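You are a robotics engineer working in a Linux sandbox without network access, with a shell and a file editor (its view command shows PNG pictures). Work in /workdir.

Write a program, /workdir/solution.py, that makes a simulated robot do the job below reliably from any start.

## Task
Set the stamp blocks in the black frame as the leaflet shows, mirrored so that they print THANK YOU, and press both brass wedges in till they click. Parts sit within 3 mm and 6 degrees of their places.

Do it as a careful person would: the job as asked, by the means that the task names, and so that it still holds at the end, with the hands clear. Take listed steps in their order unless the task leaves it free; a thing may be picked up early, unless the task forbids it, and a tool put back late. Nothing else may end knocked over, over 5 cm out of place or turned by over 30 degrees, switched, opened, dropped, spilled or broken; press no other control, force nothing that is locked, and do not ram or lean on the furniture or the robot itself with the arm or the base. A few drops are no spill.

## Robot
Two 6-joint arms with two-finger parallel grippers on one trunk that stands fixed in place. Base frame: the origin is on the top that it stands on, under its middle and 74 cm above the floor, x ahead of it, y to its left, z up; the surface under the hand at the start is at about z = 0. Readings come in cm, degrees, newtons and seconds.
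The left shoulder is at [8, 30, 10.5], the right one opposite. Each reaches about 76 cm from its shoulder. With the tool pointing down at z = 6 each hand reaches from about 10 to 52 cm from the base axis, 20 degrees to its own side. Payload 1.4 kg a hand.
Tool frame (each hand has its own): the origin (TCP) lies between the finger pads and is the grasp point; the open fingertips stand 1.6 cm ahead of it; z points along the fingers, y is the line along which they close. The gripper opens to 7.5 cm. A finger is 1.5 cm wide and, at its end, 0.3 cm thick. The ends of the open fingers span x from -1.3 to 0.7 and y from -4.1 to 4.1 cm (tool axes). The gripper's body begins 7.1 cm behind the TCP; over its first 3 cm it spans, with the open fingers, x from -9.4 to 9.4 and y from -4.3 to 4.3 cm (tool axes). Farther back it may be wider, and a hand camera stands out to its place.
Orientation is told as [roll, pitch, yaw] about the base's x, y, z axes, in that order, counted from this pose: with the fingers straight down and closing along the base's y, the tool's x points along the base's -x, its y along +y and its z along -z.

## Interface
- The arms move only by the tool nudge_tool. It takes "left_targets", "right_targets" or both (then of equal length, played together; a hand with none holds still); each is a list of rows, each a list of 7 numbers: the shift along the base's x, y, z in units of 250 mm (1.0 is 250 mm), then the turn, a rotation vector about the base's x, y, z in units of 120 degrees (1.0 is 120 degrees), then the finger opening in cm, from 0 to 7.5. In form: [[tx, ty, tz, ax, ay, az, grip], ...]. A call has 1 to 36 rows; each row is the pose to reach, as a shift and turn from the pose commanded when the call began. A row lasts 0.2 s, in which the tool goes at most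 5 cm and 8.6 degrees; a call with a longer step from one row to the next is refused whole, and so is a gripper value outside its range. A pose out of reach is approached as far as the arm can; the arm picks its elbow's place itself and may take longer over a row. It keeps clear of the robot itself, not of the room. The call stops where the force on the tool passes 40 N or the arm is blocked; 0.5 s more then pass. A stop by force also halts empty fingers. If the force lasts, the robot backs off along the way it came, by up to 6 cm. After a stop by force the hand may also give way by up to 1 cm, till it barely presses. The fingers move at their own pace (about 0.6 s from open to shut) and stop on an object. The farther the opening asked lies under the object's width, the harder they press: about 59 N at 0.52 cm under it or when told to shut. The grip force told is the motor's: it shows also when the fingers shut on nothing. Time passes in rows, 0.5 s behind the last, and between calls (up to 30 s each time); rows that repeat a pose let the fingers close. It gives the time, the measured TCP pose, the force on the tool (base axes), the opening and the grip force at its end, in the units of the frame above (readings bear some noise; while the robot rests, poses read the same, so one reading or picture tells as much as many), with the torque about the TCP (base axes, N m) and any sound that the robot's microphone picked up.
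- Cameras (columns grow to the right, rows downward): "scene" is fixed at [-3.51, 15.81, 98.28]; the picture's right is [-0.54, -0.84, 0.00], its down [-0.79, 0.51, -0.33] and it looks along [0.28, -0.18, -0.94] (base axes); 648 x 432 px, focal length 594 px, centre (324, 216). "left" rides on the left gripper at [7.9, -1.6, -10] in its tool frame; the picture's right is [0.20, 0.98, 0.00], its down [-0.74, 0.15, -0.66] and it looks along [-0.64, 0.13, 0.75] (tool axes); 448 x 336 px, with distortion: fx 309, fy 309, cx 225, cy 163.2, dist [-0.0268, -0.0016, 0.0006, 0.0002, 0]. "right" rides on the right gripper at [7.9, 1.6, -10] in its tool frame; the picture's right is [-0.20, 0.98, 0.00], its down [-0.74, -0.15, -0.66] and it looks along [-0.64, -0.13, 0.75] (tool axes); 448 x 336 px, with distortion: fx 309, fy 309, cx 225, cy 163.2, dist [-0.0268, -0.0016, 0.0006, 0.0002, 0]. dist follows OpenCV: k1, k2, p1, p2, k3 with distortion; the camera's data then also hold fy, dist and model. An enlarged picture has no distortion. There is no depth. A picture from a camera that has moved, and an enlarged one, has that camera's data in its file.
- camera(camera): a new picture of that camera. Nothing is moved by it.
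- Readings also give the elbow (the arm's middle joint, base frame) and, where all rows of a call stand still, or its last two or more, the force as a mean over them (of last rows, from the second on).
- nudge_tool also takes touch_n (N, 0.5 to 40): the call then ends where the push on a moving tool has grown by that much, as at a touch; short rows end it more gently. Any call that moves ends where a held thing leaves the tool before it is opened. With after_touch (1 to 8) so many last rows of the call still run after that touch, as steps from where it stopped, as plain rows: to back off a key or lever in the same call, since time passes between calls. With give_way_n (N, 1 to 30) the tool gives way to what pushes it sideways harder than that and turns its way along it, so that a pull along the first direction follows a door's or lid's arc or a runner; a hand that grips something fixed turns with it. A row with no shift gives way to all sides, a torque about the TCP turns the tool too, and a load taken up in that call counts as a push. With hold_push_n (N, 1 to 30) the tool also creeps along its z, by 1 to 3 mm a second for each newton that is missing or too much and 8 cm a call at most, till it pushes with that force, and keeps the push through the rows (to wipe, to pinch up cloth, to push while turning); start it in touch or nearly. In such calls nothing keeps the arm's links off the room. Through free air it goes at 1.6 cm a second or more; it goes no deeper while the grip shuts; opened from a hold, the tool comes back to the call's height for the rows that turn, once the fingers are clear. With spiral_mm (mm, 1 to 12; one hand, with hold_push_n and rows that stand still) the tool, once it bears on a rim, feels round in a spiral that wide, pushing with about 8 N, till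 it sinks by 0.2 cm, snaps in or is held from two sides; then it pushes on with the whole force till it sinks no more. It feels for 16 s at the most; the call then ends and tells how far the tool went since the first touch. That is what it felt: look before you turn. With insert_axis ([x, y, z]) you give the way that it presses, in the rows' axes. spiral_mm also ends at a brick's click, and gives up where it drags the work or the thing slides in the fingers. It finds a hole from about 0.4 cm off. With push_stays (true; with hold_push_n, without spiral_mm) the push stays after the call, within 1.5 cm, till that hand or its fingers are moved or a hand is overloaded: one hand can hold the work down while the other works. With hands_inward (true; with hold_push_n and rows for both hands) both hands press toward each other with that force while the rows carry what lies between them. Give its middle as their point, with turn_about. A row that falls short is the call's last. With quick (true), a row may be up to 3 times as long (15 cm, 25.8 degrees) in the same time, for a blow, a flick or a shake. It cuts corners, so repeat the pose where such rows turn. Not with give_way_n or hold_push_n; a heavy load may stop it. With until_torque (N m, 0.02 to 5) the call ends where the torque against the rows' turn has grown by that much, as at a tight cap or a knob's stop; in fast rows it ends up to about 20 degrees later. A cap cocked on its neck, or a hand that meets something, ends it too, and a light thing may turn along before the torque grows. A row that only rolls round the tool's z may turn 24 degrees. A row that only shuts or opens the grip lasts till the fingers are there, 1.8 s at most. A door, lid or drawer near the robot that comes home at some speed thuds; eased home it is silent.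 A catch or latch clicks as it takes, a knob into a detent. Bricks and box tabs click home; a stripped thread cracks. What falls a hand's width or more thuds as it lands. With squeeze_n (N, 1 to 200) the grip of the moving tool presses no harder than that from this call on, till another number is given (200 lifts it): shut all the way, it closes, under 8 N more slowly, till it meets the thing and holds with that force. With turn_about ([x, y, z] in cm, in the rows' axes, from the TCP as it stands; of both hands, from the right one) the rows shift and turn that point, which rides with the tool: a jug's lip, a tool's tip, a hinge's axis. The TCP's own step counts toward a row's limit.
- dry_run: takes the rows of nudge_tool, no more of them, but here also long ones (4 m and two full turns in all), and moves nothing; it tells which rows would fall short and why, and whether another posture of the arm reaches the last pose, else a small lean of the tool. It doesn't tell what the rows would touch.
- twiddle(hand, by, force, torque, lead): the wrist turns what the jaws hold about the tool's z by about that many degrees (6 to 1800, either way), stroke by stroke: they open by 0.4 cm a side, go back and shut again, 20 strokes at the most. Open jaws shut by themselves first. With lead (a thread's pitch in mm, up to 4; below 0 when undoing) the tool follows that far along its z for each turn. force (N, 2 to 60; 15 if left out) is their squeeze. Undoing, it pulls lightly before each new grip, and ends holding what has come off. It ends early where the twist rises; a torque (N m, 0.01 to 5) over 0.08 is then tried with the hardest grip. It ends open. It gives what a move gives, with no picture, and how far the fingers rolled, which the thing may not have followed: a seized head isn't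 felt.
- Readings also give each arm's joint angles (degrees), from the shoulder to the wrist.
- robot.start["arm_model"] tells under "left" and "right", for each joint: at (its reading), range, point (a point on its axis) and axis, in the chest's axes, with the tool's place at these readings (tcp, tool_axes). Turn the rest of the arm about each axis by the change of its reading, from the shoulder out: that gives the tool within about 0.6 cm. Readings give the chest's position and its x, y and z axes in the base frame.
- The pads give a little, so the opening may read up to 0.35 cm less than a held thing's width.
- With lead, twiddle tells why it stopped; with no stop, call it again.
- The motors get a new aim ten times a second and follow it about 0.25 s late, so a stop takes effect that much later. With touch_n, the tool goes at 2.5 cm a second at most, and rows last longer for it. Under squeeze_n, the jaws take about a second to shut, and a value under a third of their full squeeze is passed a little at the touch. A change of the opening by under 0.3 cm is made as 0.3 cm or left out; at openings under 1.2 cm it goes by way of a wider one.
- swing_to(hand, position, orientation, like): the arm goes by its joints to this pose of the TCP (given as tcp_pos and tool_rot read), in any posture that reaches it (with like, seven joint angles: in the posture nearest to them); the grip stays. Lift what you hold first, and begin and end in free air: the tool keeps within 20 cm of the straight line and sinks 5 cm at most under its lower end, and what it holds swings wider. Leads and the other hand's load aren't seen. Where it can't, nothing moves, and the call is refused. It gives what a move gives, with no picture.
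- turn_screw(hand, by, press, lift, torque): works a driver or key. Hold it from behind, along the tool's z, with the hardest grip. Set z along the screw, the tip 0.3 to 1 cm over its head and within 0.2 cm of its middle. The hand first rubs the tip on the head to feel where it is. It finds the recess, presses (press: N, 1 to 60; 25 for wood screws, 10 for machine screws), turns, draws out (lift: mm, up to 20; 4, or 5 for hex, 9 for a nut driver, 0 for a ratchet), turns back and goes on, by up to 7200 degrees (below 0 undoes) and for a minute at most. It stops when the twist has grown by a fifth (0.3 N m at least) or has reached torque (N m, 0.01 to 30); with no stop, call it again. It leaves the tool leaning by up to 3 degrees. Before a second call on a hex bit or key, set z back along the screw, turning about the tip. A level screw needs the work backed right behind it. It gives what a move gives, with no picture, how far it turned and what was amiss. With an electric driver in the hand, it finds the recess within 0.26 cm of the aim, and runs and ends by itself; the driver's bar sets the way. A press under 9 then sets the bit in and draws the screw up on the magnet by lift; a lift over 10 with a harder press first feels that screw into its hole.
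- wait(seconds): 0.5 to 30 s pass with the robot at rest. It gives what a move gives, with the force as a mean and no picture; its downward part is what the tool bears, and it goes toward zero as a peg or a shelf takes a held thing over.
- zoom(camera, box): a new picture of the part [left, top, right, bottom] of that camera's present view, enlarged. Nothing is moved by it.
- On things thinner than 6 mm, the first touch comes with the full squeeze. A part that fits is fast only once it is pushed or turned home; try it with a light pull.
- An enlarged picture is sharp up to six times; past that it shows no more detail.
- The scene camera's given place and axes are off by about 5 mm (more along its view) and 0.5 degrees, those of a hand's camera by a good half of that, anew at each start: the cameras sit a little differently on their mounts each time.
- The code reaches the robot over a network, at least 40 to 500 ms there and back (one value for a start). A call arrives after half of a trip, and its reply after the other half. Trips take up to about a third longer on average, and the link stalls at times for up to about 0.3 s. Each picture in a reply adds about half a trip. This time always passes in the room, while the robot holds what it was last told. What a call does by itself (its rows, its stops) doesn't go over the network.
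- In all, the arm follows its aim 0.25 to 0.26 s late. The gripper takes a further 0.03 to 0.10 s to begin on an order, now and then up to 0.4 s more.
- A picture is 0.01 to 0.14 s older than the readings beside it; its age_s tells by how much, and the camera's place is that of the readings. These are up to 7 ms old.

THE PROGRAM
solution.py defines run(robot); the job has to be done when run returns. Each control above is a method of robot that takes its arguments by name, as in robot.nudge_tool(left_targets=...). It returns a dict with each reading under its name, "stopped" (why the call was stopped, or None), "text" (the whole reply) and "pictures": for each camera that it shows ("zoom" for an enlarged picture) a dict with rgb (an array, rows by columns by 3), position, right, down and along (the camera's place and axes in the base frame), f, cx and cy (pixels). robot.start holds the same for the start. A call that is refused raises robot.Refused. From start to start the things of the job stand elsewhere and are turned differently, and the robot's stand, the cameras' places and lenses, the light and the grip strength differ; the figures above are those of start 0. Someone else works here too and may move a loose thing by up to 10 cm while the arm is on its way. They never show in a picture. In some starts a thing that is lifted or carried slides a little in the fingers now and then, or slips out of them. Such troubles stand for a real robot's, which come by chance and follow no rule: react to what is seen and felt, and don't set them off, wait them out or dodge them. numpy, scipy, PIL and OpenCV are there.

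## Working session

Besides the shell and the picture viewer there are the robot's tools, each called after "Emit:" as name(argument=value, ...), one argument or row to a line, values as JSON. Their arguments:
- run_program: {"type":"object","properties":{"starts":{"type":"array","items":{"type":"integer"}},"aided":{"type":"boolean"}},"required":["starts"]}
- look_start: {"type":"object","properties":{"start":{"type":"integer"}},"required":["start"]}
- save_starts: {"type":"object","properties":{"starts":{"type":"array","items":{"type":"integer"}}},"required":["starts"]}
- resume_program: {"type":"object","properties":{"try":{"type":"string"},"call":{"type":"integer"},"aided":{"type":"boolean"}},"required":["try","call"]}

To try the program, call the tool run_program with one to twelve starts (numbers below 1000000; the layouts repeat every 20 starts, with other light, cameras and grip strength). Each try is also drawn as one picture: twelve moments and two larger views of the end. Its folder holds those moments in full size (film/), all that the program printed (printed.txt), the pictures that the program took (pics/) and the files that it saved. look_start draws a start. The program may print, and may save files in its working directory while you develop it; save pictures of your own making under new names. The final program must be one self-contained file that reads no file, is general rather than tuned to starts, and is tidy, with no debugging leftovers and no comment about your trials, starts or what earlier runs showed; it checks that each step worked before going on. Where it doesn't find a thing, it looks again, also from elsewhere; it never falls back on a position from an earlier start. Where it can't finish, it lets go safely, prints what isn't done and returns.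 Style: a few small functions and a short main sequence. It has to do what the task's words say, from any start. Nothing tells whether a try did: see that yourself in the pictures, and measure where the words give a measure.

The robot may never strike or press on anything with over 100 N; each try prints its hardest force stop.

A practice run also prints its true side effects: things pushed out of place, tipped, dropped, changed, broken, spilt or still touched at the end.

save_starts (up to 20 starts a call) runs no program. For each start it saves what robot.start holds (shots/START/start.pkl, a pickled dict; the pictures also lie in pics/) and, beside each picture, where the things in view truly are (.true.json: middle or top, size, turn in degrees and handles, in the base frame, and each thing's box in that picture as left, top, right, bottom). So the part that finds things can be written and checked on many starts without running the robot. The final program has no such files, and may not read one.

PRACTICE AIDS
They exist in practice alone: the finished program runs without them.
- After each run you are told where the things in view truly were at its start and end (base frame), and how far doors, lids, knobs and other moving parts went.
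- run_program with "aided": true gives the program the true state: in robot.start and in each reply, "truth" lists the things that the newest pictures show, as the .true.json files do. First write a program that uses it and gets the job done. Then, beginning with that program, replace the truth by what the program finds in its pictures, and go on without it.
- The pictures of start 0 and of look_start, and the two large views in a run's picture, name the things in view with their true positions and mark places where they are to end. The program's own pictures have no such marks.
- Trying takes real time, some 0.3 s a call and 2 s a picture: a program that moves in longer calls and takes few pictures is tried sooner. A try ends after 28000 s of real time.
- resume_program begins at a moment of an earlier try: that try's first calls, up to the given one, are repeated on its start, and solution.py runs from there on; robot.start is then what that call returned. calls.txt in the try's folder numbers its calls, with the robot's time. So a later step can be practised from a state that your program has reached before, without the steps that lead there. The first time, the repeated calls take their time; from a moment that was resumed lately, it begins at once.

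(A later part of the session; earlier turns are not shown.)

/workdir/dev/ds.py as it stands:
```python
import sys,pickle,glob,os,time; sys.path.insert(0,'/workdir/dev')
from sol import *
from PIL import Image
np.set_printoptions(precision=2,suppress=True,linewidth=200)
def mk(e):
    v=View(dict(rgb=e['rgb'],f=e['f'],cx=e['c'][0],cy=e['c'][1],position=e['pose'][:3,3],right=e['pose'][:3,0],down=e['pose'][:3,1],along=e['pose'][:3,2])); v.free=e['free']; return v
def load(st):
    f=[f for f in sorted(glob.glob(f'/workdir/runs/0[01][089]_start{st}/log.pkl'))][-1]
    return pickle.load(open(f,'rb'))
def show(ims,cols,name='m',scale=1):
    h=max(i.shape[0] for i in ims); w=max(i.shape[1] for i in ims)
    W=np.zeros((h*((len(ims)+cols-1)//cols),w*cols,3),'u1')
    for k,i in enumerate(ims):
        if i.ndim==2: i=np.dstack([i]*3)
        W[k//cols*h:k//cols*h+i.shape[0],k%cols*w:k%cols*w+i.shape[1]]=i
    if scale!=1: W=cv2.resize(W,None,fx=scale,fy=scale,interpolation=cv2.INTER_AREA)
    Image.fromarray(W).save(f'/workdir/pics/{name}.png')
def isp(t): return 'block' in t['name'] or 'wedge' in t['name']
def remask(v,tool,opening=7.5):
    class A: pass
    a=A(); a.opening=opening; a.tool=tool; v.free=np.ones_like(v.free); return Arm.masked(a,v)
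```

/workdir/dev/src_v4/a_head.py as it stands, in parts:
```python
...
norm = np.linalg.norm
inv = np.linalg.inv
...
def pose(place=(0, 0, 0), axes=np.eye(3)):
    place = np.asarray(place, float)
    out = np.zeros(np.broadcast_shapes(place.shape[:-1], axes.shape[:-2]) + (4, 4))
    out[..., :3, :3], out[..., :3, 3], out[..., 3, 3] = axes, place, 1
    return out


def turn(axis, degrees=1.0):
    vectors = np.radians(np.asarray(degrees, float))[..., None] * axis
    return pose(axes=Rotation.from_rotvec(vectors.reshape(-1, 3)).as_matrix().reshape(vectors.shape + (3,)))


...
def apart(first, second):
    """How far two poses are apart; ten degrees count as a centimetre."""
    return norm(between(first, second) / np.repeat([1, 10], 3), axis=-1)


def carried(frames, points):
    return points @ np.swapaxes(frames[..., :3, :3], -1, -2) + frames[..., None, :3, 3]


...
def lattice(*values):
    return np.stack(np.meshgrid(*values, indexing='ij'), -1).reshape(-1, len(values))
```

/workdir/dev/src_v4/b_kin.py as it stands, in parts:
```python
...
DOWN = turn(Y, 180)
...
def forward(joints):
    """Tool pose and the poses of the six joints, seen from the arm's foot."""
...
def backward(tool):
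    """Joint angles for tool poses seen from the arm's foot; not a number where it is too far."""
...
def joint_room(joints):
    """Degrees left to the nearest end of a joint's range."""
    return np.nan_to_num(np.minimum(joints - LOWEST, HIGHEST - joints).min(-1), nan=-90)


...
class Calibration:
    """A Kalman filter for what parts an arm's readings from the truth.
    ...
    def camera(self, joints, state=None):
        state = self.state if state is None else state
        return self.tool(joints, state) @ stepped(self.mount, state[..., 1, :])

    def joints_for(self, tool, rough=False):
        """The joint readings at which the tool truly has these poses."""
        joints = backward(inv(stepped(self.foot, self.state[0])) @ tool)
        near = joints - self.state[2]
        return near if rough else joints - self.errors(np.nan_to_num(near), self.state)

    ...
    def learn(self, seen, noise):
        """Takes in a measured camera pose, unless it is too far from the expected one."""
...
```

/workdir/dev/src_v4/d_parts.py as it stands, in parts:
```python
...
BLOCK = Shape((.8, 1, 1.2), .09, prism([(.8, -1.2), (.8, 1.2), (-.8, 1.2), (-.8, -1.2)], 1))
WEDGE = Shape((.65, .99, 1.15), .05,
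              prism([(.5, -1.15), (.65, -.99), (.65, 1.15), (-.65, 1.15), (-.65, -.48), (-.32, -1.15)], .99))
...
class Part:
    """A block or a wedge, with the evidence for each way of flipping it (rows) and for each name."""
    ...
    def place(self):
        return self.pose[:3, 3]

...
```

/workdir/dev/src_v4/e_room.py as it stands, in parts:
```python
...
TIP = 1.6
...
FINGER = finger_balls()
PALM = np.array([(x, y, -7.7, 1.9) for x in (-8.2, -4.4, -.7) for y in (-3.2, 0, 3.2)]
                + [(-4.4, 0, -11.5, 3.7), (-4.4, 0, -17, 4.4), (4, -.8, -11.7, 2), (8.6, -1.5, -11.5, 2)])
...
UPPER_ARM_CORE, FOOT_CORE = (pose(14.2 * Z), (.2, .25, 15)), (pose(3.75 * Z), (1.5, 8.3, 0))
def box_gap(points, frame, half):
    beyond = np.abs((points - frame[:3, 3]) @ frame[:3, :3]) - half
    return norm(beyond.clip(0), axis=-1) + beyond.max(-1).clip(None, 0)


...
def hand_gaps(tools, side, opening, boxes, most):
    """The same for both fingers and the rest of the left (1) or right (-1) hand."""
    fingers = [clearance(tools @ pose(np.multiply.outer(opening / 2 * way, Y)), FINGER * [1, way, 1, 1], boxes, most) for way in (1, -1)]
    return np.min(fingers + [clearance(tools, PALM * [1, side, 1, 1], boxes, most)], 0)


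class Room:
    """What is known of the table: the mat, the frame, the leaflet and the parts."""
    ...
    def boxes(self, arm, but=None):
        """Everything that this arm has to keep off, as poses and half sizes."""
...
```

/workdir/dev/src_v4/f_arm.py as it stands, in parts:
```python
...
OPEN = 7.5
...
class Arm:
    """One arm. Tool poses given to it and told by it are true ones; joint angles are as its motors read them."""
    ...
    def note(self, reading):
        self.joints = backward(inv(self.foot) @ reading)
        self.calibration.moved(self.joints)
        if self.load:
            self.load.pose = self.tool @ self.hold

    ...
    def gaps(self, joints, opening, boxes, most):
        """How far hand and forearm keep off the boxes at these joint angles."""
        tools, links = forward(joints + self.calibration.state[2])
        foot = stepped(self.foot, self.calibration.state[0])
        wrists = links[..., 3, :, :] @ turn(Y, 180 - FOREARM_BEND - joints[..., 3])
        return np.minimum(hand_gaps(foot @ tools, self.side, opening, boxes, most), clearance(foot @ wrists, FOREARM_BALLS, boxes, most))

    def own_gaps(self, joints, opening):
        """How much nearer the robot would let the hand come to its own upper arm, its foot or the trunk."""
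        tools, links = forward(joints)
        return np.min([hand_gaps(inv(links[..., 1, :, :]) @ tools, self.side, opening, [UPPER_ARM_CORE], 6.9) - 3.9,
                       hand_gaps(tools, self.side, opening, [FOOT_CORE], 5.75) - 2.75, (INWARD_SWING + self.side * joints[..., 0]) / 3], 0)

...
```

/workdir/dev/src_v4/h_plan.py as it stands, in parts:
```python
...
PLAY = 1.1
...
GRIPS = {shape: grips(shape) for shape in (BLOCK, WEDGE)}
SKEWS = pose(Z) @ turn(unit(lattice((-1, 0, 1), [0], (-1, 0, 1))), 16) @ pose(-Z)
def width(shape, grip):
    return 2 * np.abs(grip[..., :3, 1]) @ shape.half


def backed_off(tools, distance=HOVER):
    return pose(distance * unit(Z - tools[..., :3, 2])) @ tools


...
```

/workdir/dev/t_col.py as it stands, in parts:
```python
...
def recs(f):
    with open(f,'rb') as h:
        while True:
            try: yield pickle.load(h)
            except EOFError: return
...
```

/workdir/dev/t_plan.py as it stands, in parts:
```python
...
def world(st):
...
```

```bash
cd /workdir/dev; cat > t_own.py <<'EOF'
from ds import *
Q=np.array([[50,-7,139,64,8,-20],[67,-12,140,66,-9,-44],[67,-11,141,64,-8,-44],[76,16,124,75,-1,12],[77,-30,150,59,-16,-47.]])
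for q in Q:
    T0=forward(q)[0]
    for h in (0,2,4):
        T=backed_off(T0,h); j=backward(T); _,K=forward(j)
        def per(T,box,op):
            F=[box_gap(carried(T@pose(op/2*w*Y),FINGER[:,:3]*[1,w,1]),*box)-FINGER[:,3] for w in (1,-1)]; P=box_gap(carried(T,PALM[:,:3]*[1,-1,1]),*box)-PALM[:,3]
            return np.array([np.min(F),P.min(),P.argmin()])
        print(q,h,T[:3,3].round(1),'upper',per(inv(K[1])@T,UPPER_ARM_CORE,3)-[3.9,3.9,0],'foot',per(T,FOOT_CORE,3)-[2.75,2.75,0],per(T,FOOT_CORE,7.5)-[2.75,2.75,0])
EOF
python3 t_own.py; cat t_dry8.py | head -40
```

```text
[ 50.  -7. 139.  64.   8. -20.] 0 [ 3.8 10.5  3.2] upper [ 4.07  2.16 12.  ] foot [-0.1   4.32  7.  ] [0.92 4.32 7.  ]
[ 50.  -7. 139.  64.   8. -20.] 2 [ 4.1 10.6  5.1] upper [ 3.92  2.53 12.  ] foot [-0.28  6.03  7.  ] [0.75 6.03 7.  ]
[ 50.  -7. 139.  64.   8. -20.] 4 [ 4.4 10.7  7.1] upper [ 3.88  2.96 12.  ] foot [0.7  7.83 7.  ] [1.54 7.83 7.  ]
[ 67. -12. 140.  66.  -9. -44.] 0 [3.7 9.9 3.2] upper [2.84 2.88 8.  ] foot [-0.38  3.59  7.  ] [0.51 3.59 7.  ]
[ 67. -12. 140.  66.  -9. -44.] 2 [ 3.7 10.2  5.1] upper [2.84 3.52 8.  ] foot [-0.4   5.38  7.  ] [0.64 5.38 7.  ]
[ 67. -12. 140.  66.  -9. -44.] 4 [ 3.6 10.5  7.1] upper [2.99 4.23 8.  ] foot [0.55 7.23 7.  ] [1.63 7.23 7.  ]
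[ 67. -11. 141.  64.  -8. -44.] 0 [ 3.5 10.1  2.5] upper [3.08 2.84 8.  ] foot [-0.58  3.07  7.  ] [0.28 3.07 7.  ]
[ 67. -11. 141.  64.  -8. -44.] 2 [ 3.5 10.3  4.4] upper [2.91 3.42 8.  ] foot [-0.7   4.82  7.  ] [0.23 4.82 7.  ]
[ 67. -11. 141.  64.  -8. -44.] 4 [ 3.4 10.6  6.4] upper [3.07 4.1  8.  ] foot [-0.09  6.66  7.  ] [0.98 6.66 7.  ]
[ 76.  16. 124.  75.  -1.  12.] 0 [ 4.1 11.7  3.8] upper [ 6.92  1.26 12.  ] foot [-0.45  5.89  6.  ] [-0.5   5.89  6.  ]
[ 76.  16. 124.  75.  -1.  12.] 2 [ 4.3 12.3  5.7] upper [ 6.43  1.58 12.  ] foot [0.3  7.55 6.  ] [0.39 7.55 6.  ]
[ 76.  16. 124.  75.  -1.  12.] 4 [ 4.4 12.8  7.6] upper [ 6.3   1.89 12.  ] foot [1.83 9.31 6.  ] [1.97 9.31 6.  ]
[ 77. -30. 150.  59. -16. -47.] 0 [3.8 9.8 2. ] upper [2.09 0.31 8.  ] foot [-0.46  1.61  7.  ] [0.66 1.61 7.  ]
[ 77. -30. 150.  59. -16. -47.] 2 [3.5 9.9 4. ] upper [1.34 0.59 8.  ] foot [-0.39  3.47  7.  ] [0.73 3.47 7.  ]
[ 77. -30. 150.  59. -16. -47.] 4 [3.3 9.9 6. ] upper [1.15 1.42 8.  ] foot [-0.22  5.38  7.  ] [0.92 5.38 7.  ]
from ds import *
from scipy.spatial import cKDTree
Bq,Bo,Oq,Oo=pickle.load(open('dry3.pkl','rb'))
q=np.r_[Bq,Oq]; op=np.r_[Bo[:,1],Oo[:,1]]; T,K=forward(q)
def seg(a,b,n=14): return np.linspace(a,b,n)
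pts=[]
for s in (1,-1):
    for y0,y1 in ((0,.2),(.35,2.0)):
        P=np.r_[seg([.7,y0,1.6],[.7,y1+.2,-6]),seg([-.55,y0,1.6],[-2,(y0*3+y1)/4,0],5),seg([-2,(y0*3+y1)/4,0],[-4.6,(y0+y1)/2,-2.9],6),seg([-4.6,(y0+y1)/2,-2.9],[-9.4,y1,-5.4],6)]
        pts.append(P[None]*[1,s,1]+np.outer(op/2*s,Y)[:,None])
cam=np.array([[10.2,-1.25,-10.9],[8.7,-1.7,-10],[8.7,-2.8,-11],[8.7,-.5,-11],[8.7,-1.7,-12.2]])
pts.append(np.broadcast_to(cam,(len(q),)+cam.shape)); pts=np.concatenate(pts,1)
W=carried(T,pts).reshape(-1,3); U=carried(inv(K[:,1])@T,pts).reshape(-1,3); iscam=np.tile(np.arange(pts.shape[1])>=pts.shape[1]-5,len(q))
def panel(P,c,i,j,title,o=(0,0)):
    im=np.full((420,420,3),255,np.uint8); s=14
    for k in range(-15,16): 
        cv2.line(im,(210+k*s,0),(210+k*s,420),(170,)*3 if k%5==0 else (235,)*3); cv2.line(im,(0,210+k*s),(420,210+k*s),(170,)*3 if k%5==0 else (235,)*3)
    for p,cc in zip(P,c): cv2.circle(im,(int(210+(p[i]-o[0])*s),int(210-(p[j]-o[1])*s)),1,(0,0,255) if cc else (255,0,0),-1)
    cv2.putText(im,title,(4,14),0,.5,(0,0,0)); return im
def sel(P,m,*a,**k): return panel(P[m],iscam[m],*a,**k)
r1=[sel(W,W[:,2]<2.5,0,1,'xy z<2.5'),sel(W,(W[:,2]>2.5)&(W[:,2]<5),0,1,'xy z 2.5-5'),sel(W,(np.abs(W[:,0])<2.5),1,2,'yz |x|<2.5',o=(0,10)),sel(W,(W[:,1]<-5)&(W[:,1]>-9),0,2,'xz y -9..-5',o=(0,10))]
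r2=[sel(U,(U[:,2]>-2)&(U[:,2]<3),0,1,'U xy z-2..3'),sel(U,(U[:,2]>3)&(U[:,2]<9),0,1,'U xy 3..9'),sel(U,(U[:,2]>9),0,1,'U xy >9'),sel(U,np.abs(U[:,1])<2,0,2,'U xz',o=(0,8))]
cv2.imwrite('../pics/m.png',np.vstack([np.hstack(r1),np.hstack(r2)]))
```

```bash
cd /workdir/dev; cat > t_own2.py <<'EOF'
from ds import *
Q=np.array([[-78,35,85.5,42,-15,90],[-78,37,81,49.5,-41,-96.5]])
OF=(pose([0,-60,3.75]),FOOT_CORE[1]); UP=(pose([2,-60,14.2]),UPPER_ARM_CORE[1])
def per(T,box,op):
    F=[box_gap(carried(T@pose(op/2*w*Y),FINGER[:,:3]*[1,w,1]),*box)-FINGER[:,3] for w in (1,-1)]; P=box_gap(carried(T,PALM[:,:3]),*box)-PALM[:,3]
    return np.array([np.min(F),P.min(),P.argmin()])
for q in Q:
    T0=forward(q)[0]
    for h in (0,2,3.5,4):
        T=backed_off(T0,h); j=backward(T); _,K=forward(j)
        ax=np.array([[-6,-30,z] for z in np.arange(0,50,1.)]); fa=carried(K[2],np.outer(np.linspace(0,25.2,26),Z)); 
        print(q,h,j.round(1),T[:3,3].round(1),'foot',per(T,OF,2.7)-[2.75,2.75,0],per(T,OF,7.5)-[2.75,2.75,0],'up',per(T,UP,2.7)-[3.9,3.9,0],'forearm-trunk',norm(fa[:,None]-ax,axis=-1).min().round(1))
ok,bad=pickle.load(open('dry.pkl','rb'))
for name,q in (('ok',ok),('bad',bad)):
    T,K=forward(q); g=hand_gaps(T,1,7.5,[OF],30)-2.75; fa=carried(K[:,2],np.outer(np.linspace(0,25.2,26),Z)); tr=norm(fa[...,:2]-[-6,-30],axis=-1).min(1)
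    ht=hand_gaps(T,1,7.5,[(pose([-6,-30,0]),(0,0,90))],30)
    m=T[:,1,3]<-25; i=np.argsort(g[m])[:25]; print(name,m.sum()); print(np.c_[q,T[:,:3,3],g,tr,ht][m][i].round(1))
EOF
python3 t_own2.py
```

```text
[-78.   35.   85.5  42.  -15.   90. ] 0 [-78.   35.   85.5  42.  -15.   90. ] [  1.6 -48.7   3.6] foot [-1.88  4.01  6.  ] [-2.71  4.01  6.  ] up [4.84 5.15 6.  ] forearm-trunk 12.1
[-78.   35.   85.5  42.  -15.   90. ] 2 [-77.6  33.2  83.8  45.6 -15.1  89.7] [  1.8 -48.4   5.5] foot [-1.23  5.94  6.  ] [-1.12  5.94  6.  ] up [5.21 5.52 6.  ] forearm-trunk 12.3
[-78.   35.   85.5  42.  -15.   90. ] 3.5 [-77.4  32.   82.2  48.4 -15.2  89.4] [  2.  -48.1   7. ] foot [0.02 7.4  6.  ] [0.34 7.4  6.  ] up [5.49 5.81 6.  ] forearm-trunk 12.4
[-78.   35.   85.5  42.  -15.   90. ] 4 [-77.3  31.7  81.6  49.4 -15.2  89.3] [  2.  -48.    7.5] foot [0.49 7.89 6.  ] [0.82 7.89 6.  ] up [5.58 5.9  6.  ] forearm-trunk 12.5
[-78.   37.   81.   49.5 -41.  -96.5] 0 [-78.   37.   81.   49.5 -41.  -96.5] [  2.5 -48.3   3.2] foot [-1.32  4.26  8.  ] [-2.7   4.26  8.  ] up [5.22 5.44 5.  ] forearm-trunk 12.1
[-78.   37.   81.   49.5 -41.  -96.5] 2 [-77.1  35.9  78.5  54.  -41.2 -97.7] [  3.1 -48.    5.1] foot [-0.74  6.14  8.  ] [-1.06  6.14  8.  ] up [5.59 5.88 5.  ] forearm-trunk 12.6
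[-78.   37.   81.   49.5 -41.  -96.5] 3.5 [-76.4  35.2  76.3  57.4 -41.3 -98.6] [  3.6 -47.7   6.5] foot [0.35 7.58 8.  ] [0.34 7.58 8.  ] up [5.89 6.19 2.  ] forearm-trunk 12.9
[-78.   37.   81.   49.5 -41.  -96.5] 4 [-76.1  35.   75.5  58.6 -41.4 -98.9] [  3.8 -47.7   6.9] foot [0.76 8.06 8.  ] [0.8  8.06 8.  ] up [5.99 6.27 2.  ] forearm-trunk 13.0
ok 1788
[[-86.9  44.9  63.5  67.1  -7.5 -58.8   4.  -45.3   2.7  -0.9   7.6  11.8]
 [-70.8  47.5  72.6  60.2 -31.9  89.4   3.1 -47.1   2.    0.   15.5  13.9]
 [-83.7  36.6  80.1  34.2  23.1  33.    9.8 -49.8   3.6   0.7   9.2  10.3]
 [-79.9  47.2  60.6  49.8  35.4  51.8  16.  -50.8   4.4   0.9  11.2  17.3]
 [-81.3  46.3  53.1  68.1   1.3   4.9   7.2 -46.6   6.2   1.   10.5   9.1]
 [-75.1  60.5  38.6  83.2  -8.9  75.4   5.8 -48.2   2.5   1.1  13.5  17.1]
 [-80.9  31.5  84.8  38.4   4.5   7.4   8.1 -46.    4.    1.1  10.7   7.8]
 [-87.8  43.3  62.9  62.   33.5  66.1   7.7 -48.1   5.3   1.3   7.1  13.5]
 [-81.7  49.9  54.   57.5  18.1  38.2  10.  -50.9   3.5   1.5  10.3  13. ]
 [-85.1  48.3  63.7  69.5  31.1 -85.   16.2 -44.6   5.1   1.6   8.6  14.7]
 [-74.4  44.7  64.4  71.   -9.9  89.7   5.3 -45.9   3.9   1.7  13.8  14.1]
 [-79.3  41.6  65.5  60.9   2.1   9.9   8.3 -44.7   4.3   1.8  11.4   8.4]
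 [-84.4  50.   53.2  77.9  12.9 -84.6  12.5 -45.6   5.    1.9   8.9  13.9]
 [-67.8  45.8  73.9  60.6 -30.9  85.7   5.5 -46.1   2.5   2.   16.9  14.8]
 [-83.2  28.5 101.   13.2  31.   31.8  12.3 -47.1   2.3   2.    9.5   9.1]
 [-82.3  50.2  49.4  83.8  33.7  96.3  11.7 -45.3   5.6   2.1  10.   16.1]
 [-83.3  43.3  65.2  67.2  -7.2 -57.6   6.8 -44.2   3.2   2.2   9.5  12.7]
 [-78.5  41.1  68.4  56.8   6.4  21.3   9.4 -45.2   3.5   2.4  11.8   8.3]
 [-83.6  34.2  77.5  56.9   1.9   9.5   4.5 -42.1   4.4   2.4   9.3   4.5]
 [-94.   34.8  84.9  64.4  20.1 -78.    7.  -39.4   3.8   2.5   3.9   5.3]
 [-78.   43.3  62.   45.5  -1.2  -3.4  11.  -52.1   6.    2.5  12.1  14.4]
 [-78.5  38.4  68.9  54.2 -18.9 -44.    7.1 -47.8   5.8   2.6  11.9  15.5]
 [-85.1  34.1  90.   46.9  33.2 -92.6  16.5 -42.4   4.9   2.7   8.6  10.4]
 [-93.4  37.7  82.9  69.9  33.3 -66.1  10.3 -37.7   5.7   2.7   4.2   6.8]
 [-76.3  40.5  73.1  41.7   5.2  11.2  12.5 -48.5   2.6   2.8  13.   12. ]]
bad 36
[[-87.4  37.9  79.   32.9  23.9  34.9   6.8 -51.3   3.3  -1.8   7.4  10.5]
 [-85.3  51.8  52.   56.9  18.8  40.3   6.9 -52.4   3.   -1.5   8.4  13.2]
 [-84.5  32.7  83.8  37.2   4.7   8.4   5.3 -47.3   3.6  -1.3   8.8   6.3]
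 [-91.6  44.9  61.2  61.7  34.6  69.1   4.7 -49.4   4.9  -1.2   5.2  13.5]
 [-88.7  50.1  62.   69.4  32.2 -87.2  13.6 -46.2   4.7  -1.1   6.7  13.9]
 [-86.7  29.6 100.6  11.2  32.1  33.6   9.5 -48.5   2.2  -0.8   7.7   8.8]
 [-83.4  49.   58.8  49.   36.7  54.3  13.2 -52.6   4.   -0.6   9.4  17.6]
 [-84.8  48.1  51.   68.    1.3   5.8   4.3 -47.7   5.8  -0.5   8.7   7.9]
 [-82.1  42.7  66.9  56.2   6.6  22.8   6.7 -46.5   3.   -0.5  10.1   7.4]
 [-97.6  39.2  81.8  69.9  34.6 -67.8   7.7 -39.    5.3   2.3   2.    5.6]
 [-93.4  29.9  91.1  60.1  14.4 -85.4   6.1 -38.9   3.5   3.8   4.2   3.6]
 [-88.7  33.1  90.3  66.9  15.3 -55.3   8.7 -33.5   2.4   4.9   6.7   5.4]
 [-87.   25.3  98.6  56.5   3.9 -84.9   7.4 -36.1   2.    5.8   7.5   3.4]
 [-86.2  14.5 110.4  34.4  10.4  25.6   3.6 -36.8   3.    6.4   8.    1.6]
 [-84.5  19.7 101.8  44.1  26.7  51.7   8.  -37.6   3.9   7.    8.9   1.4]
 [-90.1  35.2  87.6  79.2  16.4 -33.1   6.9 -29.2   4.2   7.9   6.    3.6]
 [-92.6  29.9  93.3  75.3  22.7 -47.1   8.1 -29.7   5.6   8.5   4.6   2.3]
 [-85.6   0.7 132.8   0.   25.3  18.3   8.7 -37.5   5.5   8.9   9.8   3.7]
 [-82.8  11.1 115.9  26.9  26.5  35.3   9.8 -36.4   3.8   9.    9.7   2.2]
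 [-90.7  -1.8 121.6  20.1  34.2  31.4   7.  -37.1  10.3   9.9   7.3   0.8]
 [-79.2  15.7 104.8  48.8  17.6  52.7   8.2 -34.2   4.2  10.3  11.5   0.7]
 [-90.4   3.9 121.9  32.9  22.4  44.3   3.3 -33.    4.   10.6   6.5   1.2]
 [-85.8  12.9 106.   58.2  -6.6 -64.4   4.3 -31.3   5.2  10.6   8.2   0.4]
 [-97.6  25.1 115.4  47.9  47.4 -74.6  11.  -31.7   4.1  10.7   2.   -1.9]
 [-78.4  16.3 104.9  55.4   6.4  62.    4.6 -32.6   3.8  10.8  11.9  -0.6]]
```

```bash
cd /workdir/dev; cat > t_plan6.py <<'EOF'
from t_plan import *
x, z = lattice(np.arange(-3, .7, .15), np.arange(-1.5, TIP, .15)).T
pad = np.c_[x, 0 * x, z][x > -.55 - .9 * (TIP - z)]
def cover(G,shape): return (np.abs(carried(G, pad)) < shape.half).all(-1).sum(-1) * .0225
OTHER=lambda arm:(pose([0,-60*arm.side,3.75]),FOOT_CORE[1])
def best(arm,p,G,op=None):
    room=arm.room; tools=p.pose@G; lean=np.degrees(np.arccos(-tools[:,2,2].clip(-1,1))); k=lean<56; tools,G=tools[k],G[k]
    J=arm.calibration.joints_for(np.array([tools,backed_off(tools)])); ok=joint_room(J).min(0)>3
    if not ok.any(): return -9
    j=J[0,ok]; op=width(p.shape,G[ok])+PLAY if op is None else op
    g=arm.gaps(j,op,[b for b in room.boxes(arm,p) if tuple(b[1])!=(6,8.5,20)],.5); o=np.minimum(np.minimum(arm.own_gaps(j,op),arm.own_gaps(J[1,ok],OPEN)),hand_gaps(forward(j)[0],arm.side,op,[OTHER(arm)],9)-2.75)
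    return np.max(o-99*(g<.12)).clip(-9)
def job(a):
    st,near=a; room,arms=world(st); p=min(room.parts,key=lambda p:norm(p.place[:2]-near)); rng=np.random.default_rng(0); out=[]
    sq=GRIPS[p.shape][0]; sk=(sq@SKEWS[:,None]).reshape(-1,4,4)
    sh=(sk@pose(np.array([[-.5,0,0],[.5,0,0],[-.9,0,0],[.9,0,0],[0,0,-.2]]))[:,None]).reshape(-1,4,4); c=cover(sh,p.shape)
    top=p.place+Z*(np.abs(p.pose[2,:3])@p.shape.half); n=20000
    off=(rng.uniform(-1,1,(n,3))*(p.shape.half-.3))@p.pose[:3,:3].T*[1,1,0]
    T=pose(top+off)@turn(Z,rng.uniform(-180,180,n))@turn(Y,rng.uniform(0,50,n))@turn(Z,rng.uniform(-180,180,n))@DOWN@pose([-.07,0,-TIP])
    for k in range(14):
        row=[]
        for arm in arms:
            arm.calibration.state=Calibration.MEAN+Calibration.SPREAD*rng.normal(size=(7,6))*np.array([.3,1,1,1,1,1,0])[:,None]
        out.append([max(best(arm,p,G,op) for arm in arms) for G,op in ((sq,None),(sk,None),(np.r_[sk,sh[c>.45]],None),(np.r_[sk,sh[c>.25]],None),(inv(p.pose)@T,0))])
    return np.array(out)
if __name__=='__main__':
    for o in Pool(2).map(job,[(6,(8,-18)),(2,(12,26))]): print(o[np.argsort(o[:,1])].T)
EOF
export OMP_NUM_THREADS=1 OPENBLAS_NUM_THREADS=1; time python3 t_plan6.py
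```

```text
[[ 0.31 -0.17 -1.18 -0.57  0.09 -0.46 -1.34  0.4   0.58  0.77 -0.58  0.93  1.01  2.59]
 [ 0.31  0.31  0.35  0.62  0.79  0.8   1.1   1.29  1.31  1.33  1.36  1.46  1.67  2.96]
 [ 1.05  0.61  0.51  0.65  1.17  1.44  1.73  1.29  1.57  1.5   2.    1.78  1.88  3.  ]
 [ 1.05  0.73  0.51  0.79  1.32  1.44  1.73  1.29  1.57  1.6   2.    1.78  1.88  3.  ]
 [ 1.97  1.9   1.43  0.94  2.12  3.    1.68  1.95  2.17  2.11  3.    2.54  3.    3.  ]]
[[-2.42 -2.41 -1.9  -1.6  -1.45 -1.16 -1.24 -0.93 -1.59 -1.11 -0.8  -1.05 -0.73  0.52]
 [-1.04 -0.57 -0.52  0.28  0.52  0.54  0.6   0.72  0.73  0.88  1.05  1.16  1.32  2.06]
 [-0.91 -0.24 -0.13  0.85  0.67  1.13  0.84  1.17  0.8   1.15  1.36  1.27  1.47  2.26]
 [-0.91 -0.24 -0.13  0.85  0.67  1.13  0.84  1.17  0.8   1.15  1.36  1.27  1.47  2.26]
 [ 0.51  1.05  1.08  3.    1.44  2.56  2.15  1.67  1.79  2.14  2.94  2.67  2.6   2.97]]
real	0m33.975s
user	0m58.286s
sys	0m1.768s
```

```bash
cd /workdir; ls runs/019_start6/pics | head -8; ls runs/019_start6/pics | wc -l; cat runs/019_start6/pics/$(ls runs/019_start6/pics | grep json | sed -n 10p); sed -n 1,25p runs/019_start6/calls.txt | tr '\n' ';'
```

```text
000_left.json
000_left.png
000_right.json
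000_right.png
000_scene.json
000_scene.png
004_scene.json
004_scene.png
578
{"position": [33.28, 7.25, 22.04], "right": [0.9189, -0.2933, 0.2638], "down": [-0.3945, -0.6894, 0.6075], "along": [0.0037, -0.6624, -0.7492], "f": 298.6, "cx": 225.1, "cy": 161.7, "age_s": 0.108}1 2.9 s nudge_tool;2 5.8 s nudge_tool;3 6.2 s camera;4 10.2 s nudge_tool;5 10.6 s zoom;6 11.6 s zoom;7 12.6 s zoom;8 13.5 s zoom;9 14.3 s zoom;10 19.3 s nudge_tool;11 19.7 s zoom;12 20.6 s zoom;13 21.5 s zoom;14 25.6 s nudge_tool;15 26.0 s zoom;16 27.0 s zoom;17 27.8 s zoom;18 28.8 s zoom;19 32.8 s nudge_tool;20 33.2 s zoom;21 33.9 s zoom;22 35.0 s zoom;23 35.9 s zoom;24 41.3 s nudge_tool;25 41.7 s zoom;
```

```bash
cd /workdir/dev; ls ../runs/019_start6/pics | sed -n 9,16p; cat > t_plan7.py <<'EOF'
from t_plan6 import *
from t_col import recs
import json
def rebuild(run,st):
    S=pickle.load(open(f'/workdir/shots/{st}/start.pkl','rb')); r=R(); r.start=S
    RR=[x for x in recs(f'../runs/{run}/views.pkl')]; F=[x for x in RR if x['kind']=='find']
    room=Room(F[0]['mat']); room.frame=F[-1]['frame']; arms=[Arm(r,n,room) for n in ('left','right')]
    files=sorted(glob.glob(f'../runs/{run}/pics/*zoom.json')); J=[json.load(open(f)) for f in files]
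    calls=[int(l.split()[0]) for l in open(f'../runs/{run}/calls.txt') if 'zoom' in l]; assert len(calls)==len(J),(len(calls),len(J)); J=dict(zip(calls,J))
    for x in RR:
        j=J[x['call']]; P=pose(j['position'],Rotation.from_matrix(np.array([j['right'],j['down'],j['along']]).T).as_matrix())
        for arm in arms:
            q=backward(inv(arm.foot)@P@inv(arm.mount))
            if joint_room(q)>-2:
                keep=(arm.calibration.state.copy(),arm.calibration.covariance.copy()); arm.note(P@inv(arm.mount))
                if apart(arm.calibration.camera(q),x['pose'])<(1 if getattr(arm,'n',0)>6 else 5) and (getattr(arm,'n',0)>6 or P[1,3]*arm.side>0) and arm.calibration.learn(x['pose'],np.diag([.1]*3+[.3]*3)**2): arm.n=getattr(arm,'n',0)+1
    for P,h in F[-1]['hiders'][1:]: room.parts.append(Part(WEDGE if h[0]<.7 else BLOCK,P))
    p=Part(WEDGE if F[-1]['known'][0] else BLOCK,F[-1]['known'][1]); room.parts.append(p)
    return room,arms,p
if __name__=='__main__':
    room,arms,p=rebuild('019_start6',6); print(p.place,[a.n for a in arms]); print(arms[1].calibration.state)
    sq=GRIPS[p.shape][0]; sk=(sq@SKEWS[:,None]).reshape(-1,4,4); rng=np.random.default_rng(0)
    sh=(sk@pose(np.array([[-.5,0,0],[.5,0,0],[-.9,0,0],[.9,0,0],[0,0,-.2]]))[:,None]).reshape(-1,4,4); c=cover(sh,p.shape)
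    top=p.place+Z*(np.abs(p.pose[2,:3])@p.shape.half); n=20000
    off=(rng.uniform(-1,1,(n,3))*(p.shape.half-.3))@p.pose[:3,:3].T*[1,1,0]
    T=pose(top+off)@turn(Z,rng.uniform(-180,180,n))@turn(Y,rng.uniform(0,50,n))@turn(Z,rng.uniform(-180,180,n))@DOWN@pose([-.07,0,-TIP])
    for arm in arms: print([best(arm,p,G,op) for G,op in ((sq,None),(sk,None),(np.r_[sk,sh[c>.45]],None),(np.r_[sk,sh[c>.25]],None),(inv(p.pose)@T,0))])
EOF
export OMP_NUM_THREADS=1 OPENBLAS_NUM_THREADS=1; time python3 t_plan7.py
```

```text
006_zoom.json
006_zoom.png
007_zoom.json
007_zoom.png
009_zoom.json
009_zoom.png
010_zoom.json
010_zoom.png
[  8.37 -18.61   1.  ] [67, 33]
[[-1.42 -0.71 -0.14 -0.16 -0.17 -0.44]
 [ 0.05 -0.1   0.17 -0.26  0.36 -0.  ]
 [-0.41 -0.87 -1.05 -2.99  1.48 -3.28]
 [ 0.    0.05 -0.    0.04  0.04  0.  ]
 [ 0.    0.    0.    0.04  0.08 -0.16]
 [-0.02 -0.04  0.02 -0.06 -0.04  0.12]
 [ 0.01 -0.   -0.   -0.05  0.01 -0.09]]
[np.float64(-1.9078592383920383), np.float64(-0.5728748616976892), np.float64(-0.5420609651048854), np.float64(-0.23522939956656286), np.float64(0.5314938568958207)]
[np.float64(-0.9286980804289127), np.float64(-0.29566029171995334), np.float64(0.4364937072806865), np.float64(0.4364937072806865), np.float64(0.9284564676691565)]
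real	0m4.211s
user	0m3.356s
sys	0m0.601s
```

```bash
cd /workdir && wc -l dev/src/*.py
```

```text
   64 dev/src/a_head.py
  122 dev/src/b_kin.py
  171 dev/src/c_view.py
  347 dev/src/d_parts.py
  122 dev/src/e_room.py
  244 dev/src/f_arm.py
  107 dev/src/g_scan.py
  134 dev/src/h_plan.py
  223 dev/src/i_work.py
   39 dev/src/j_main.py
 1573 total
```

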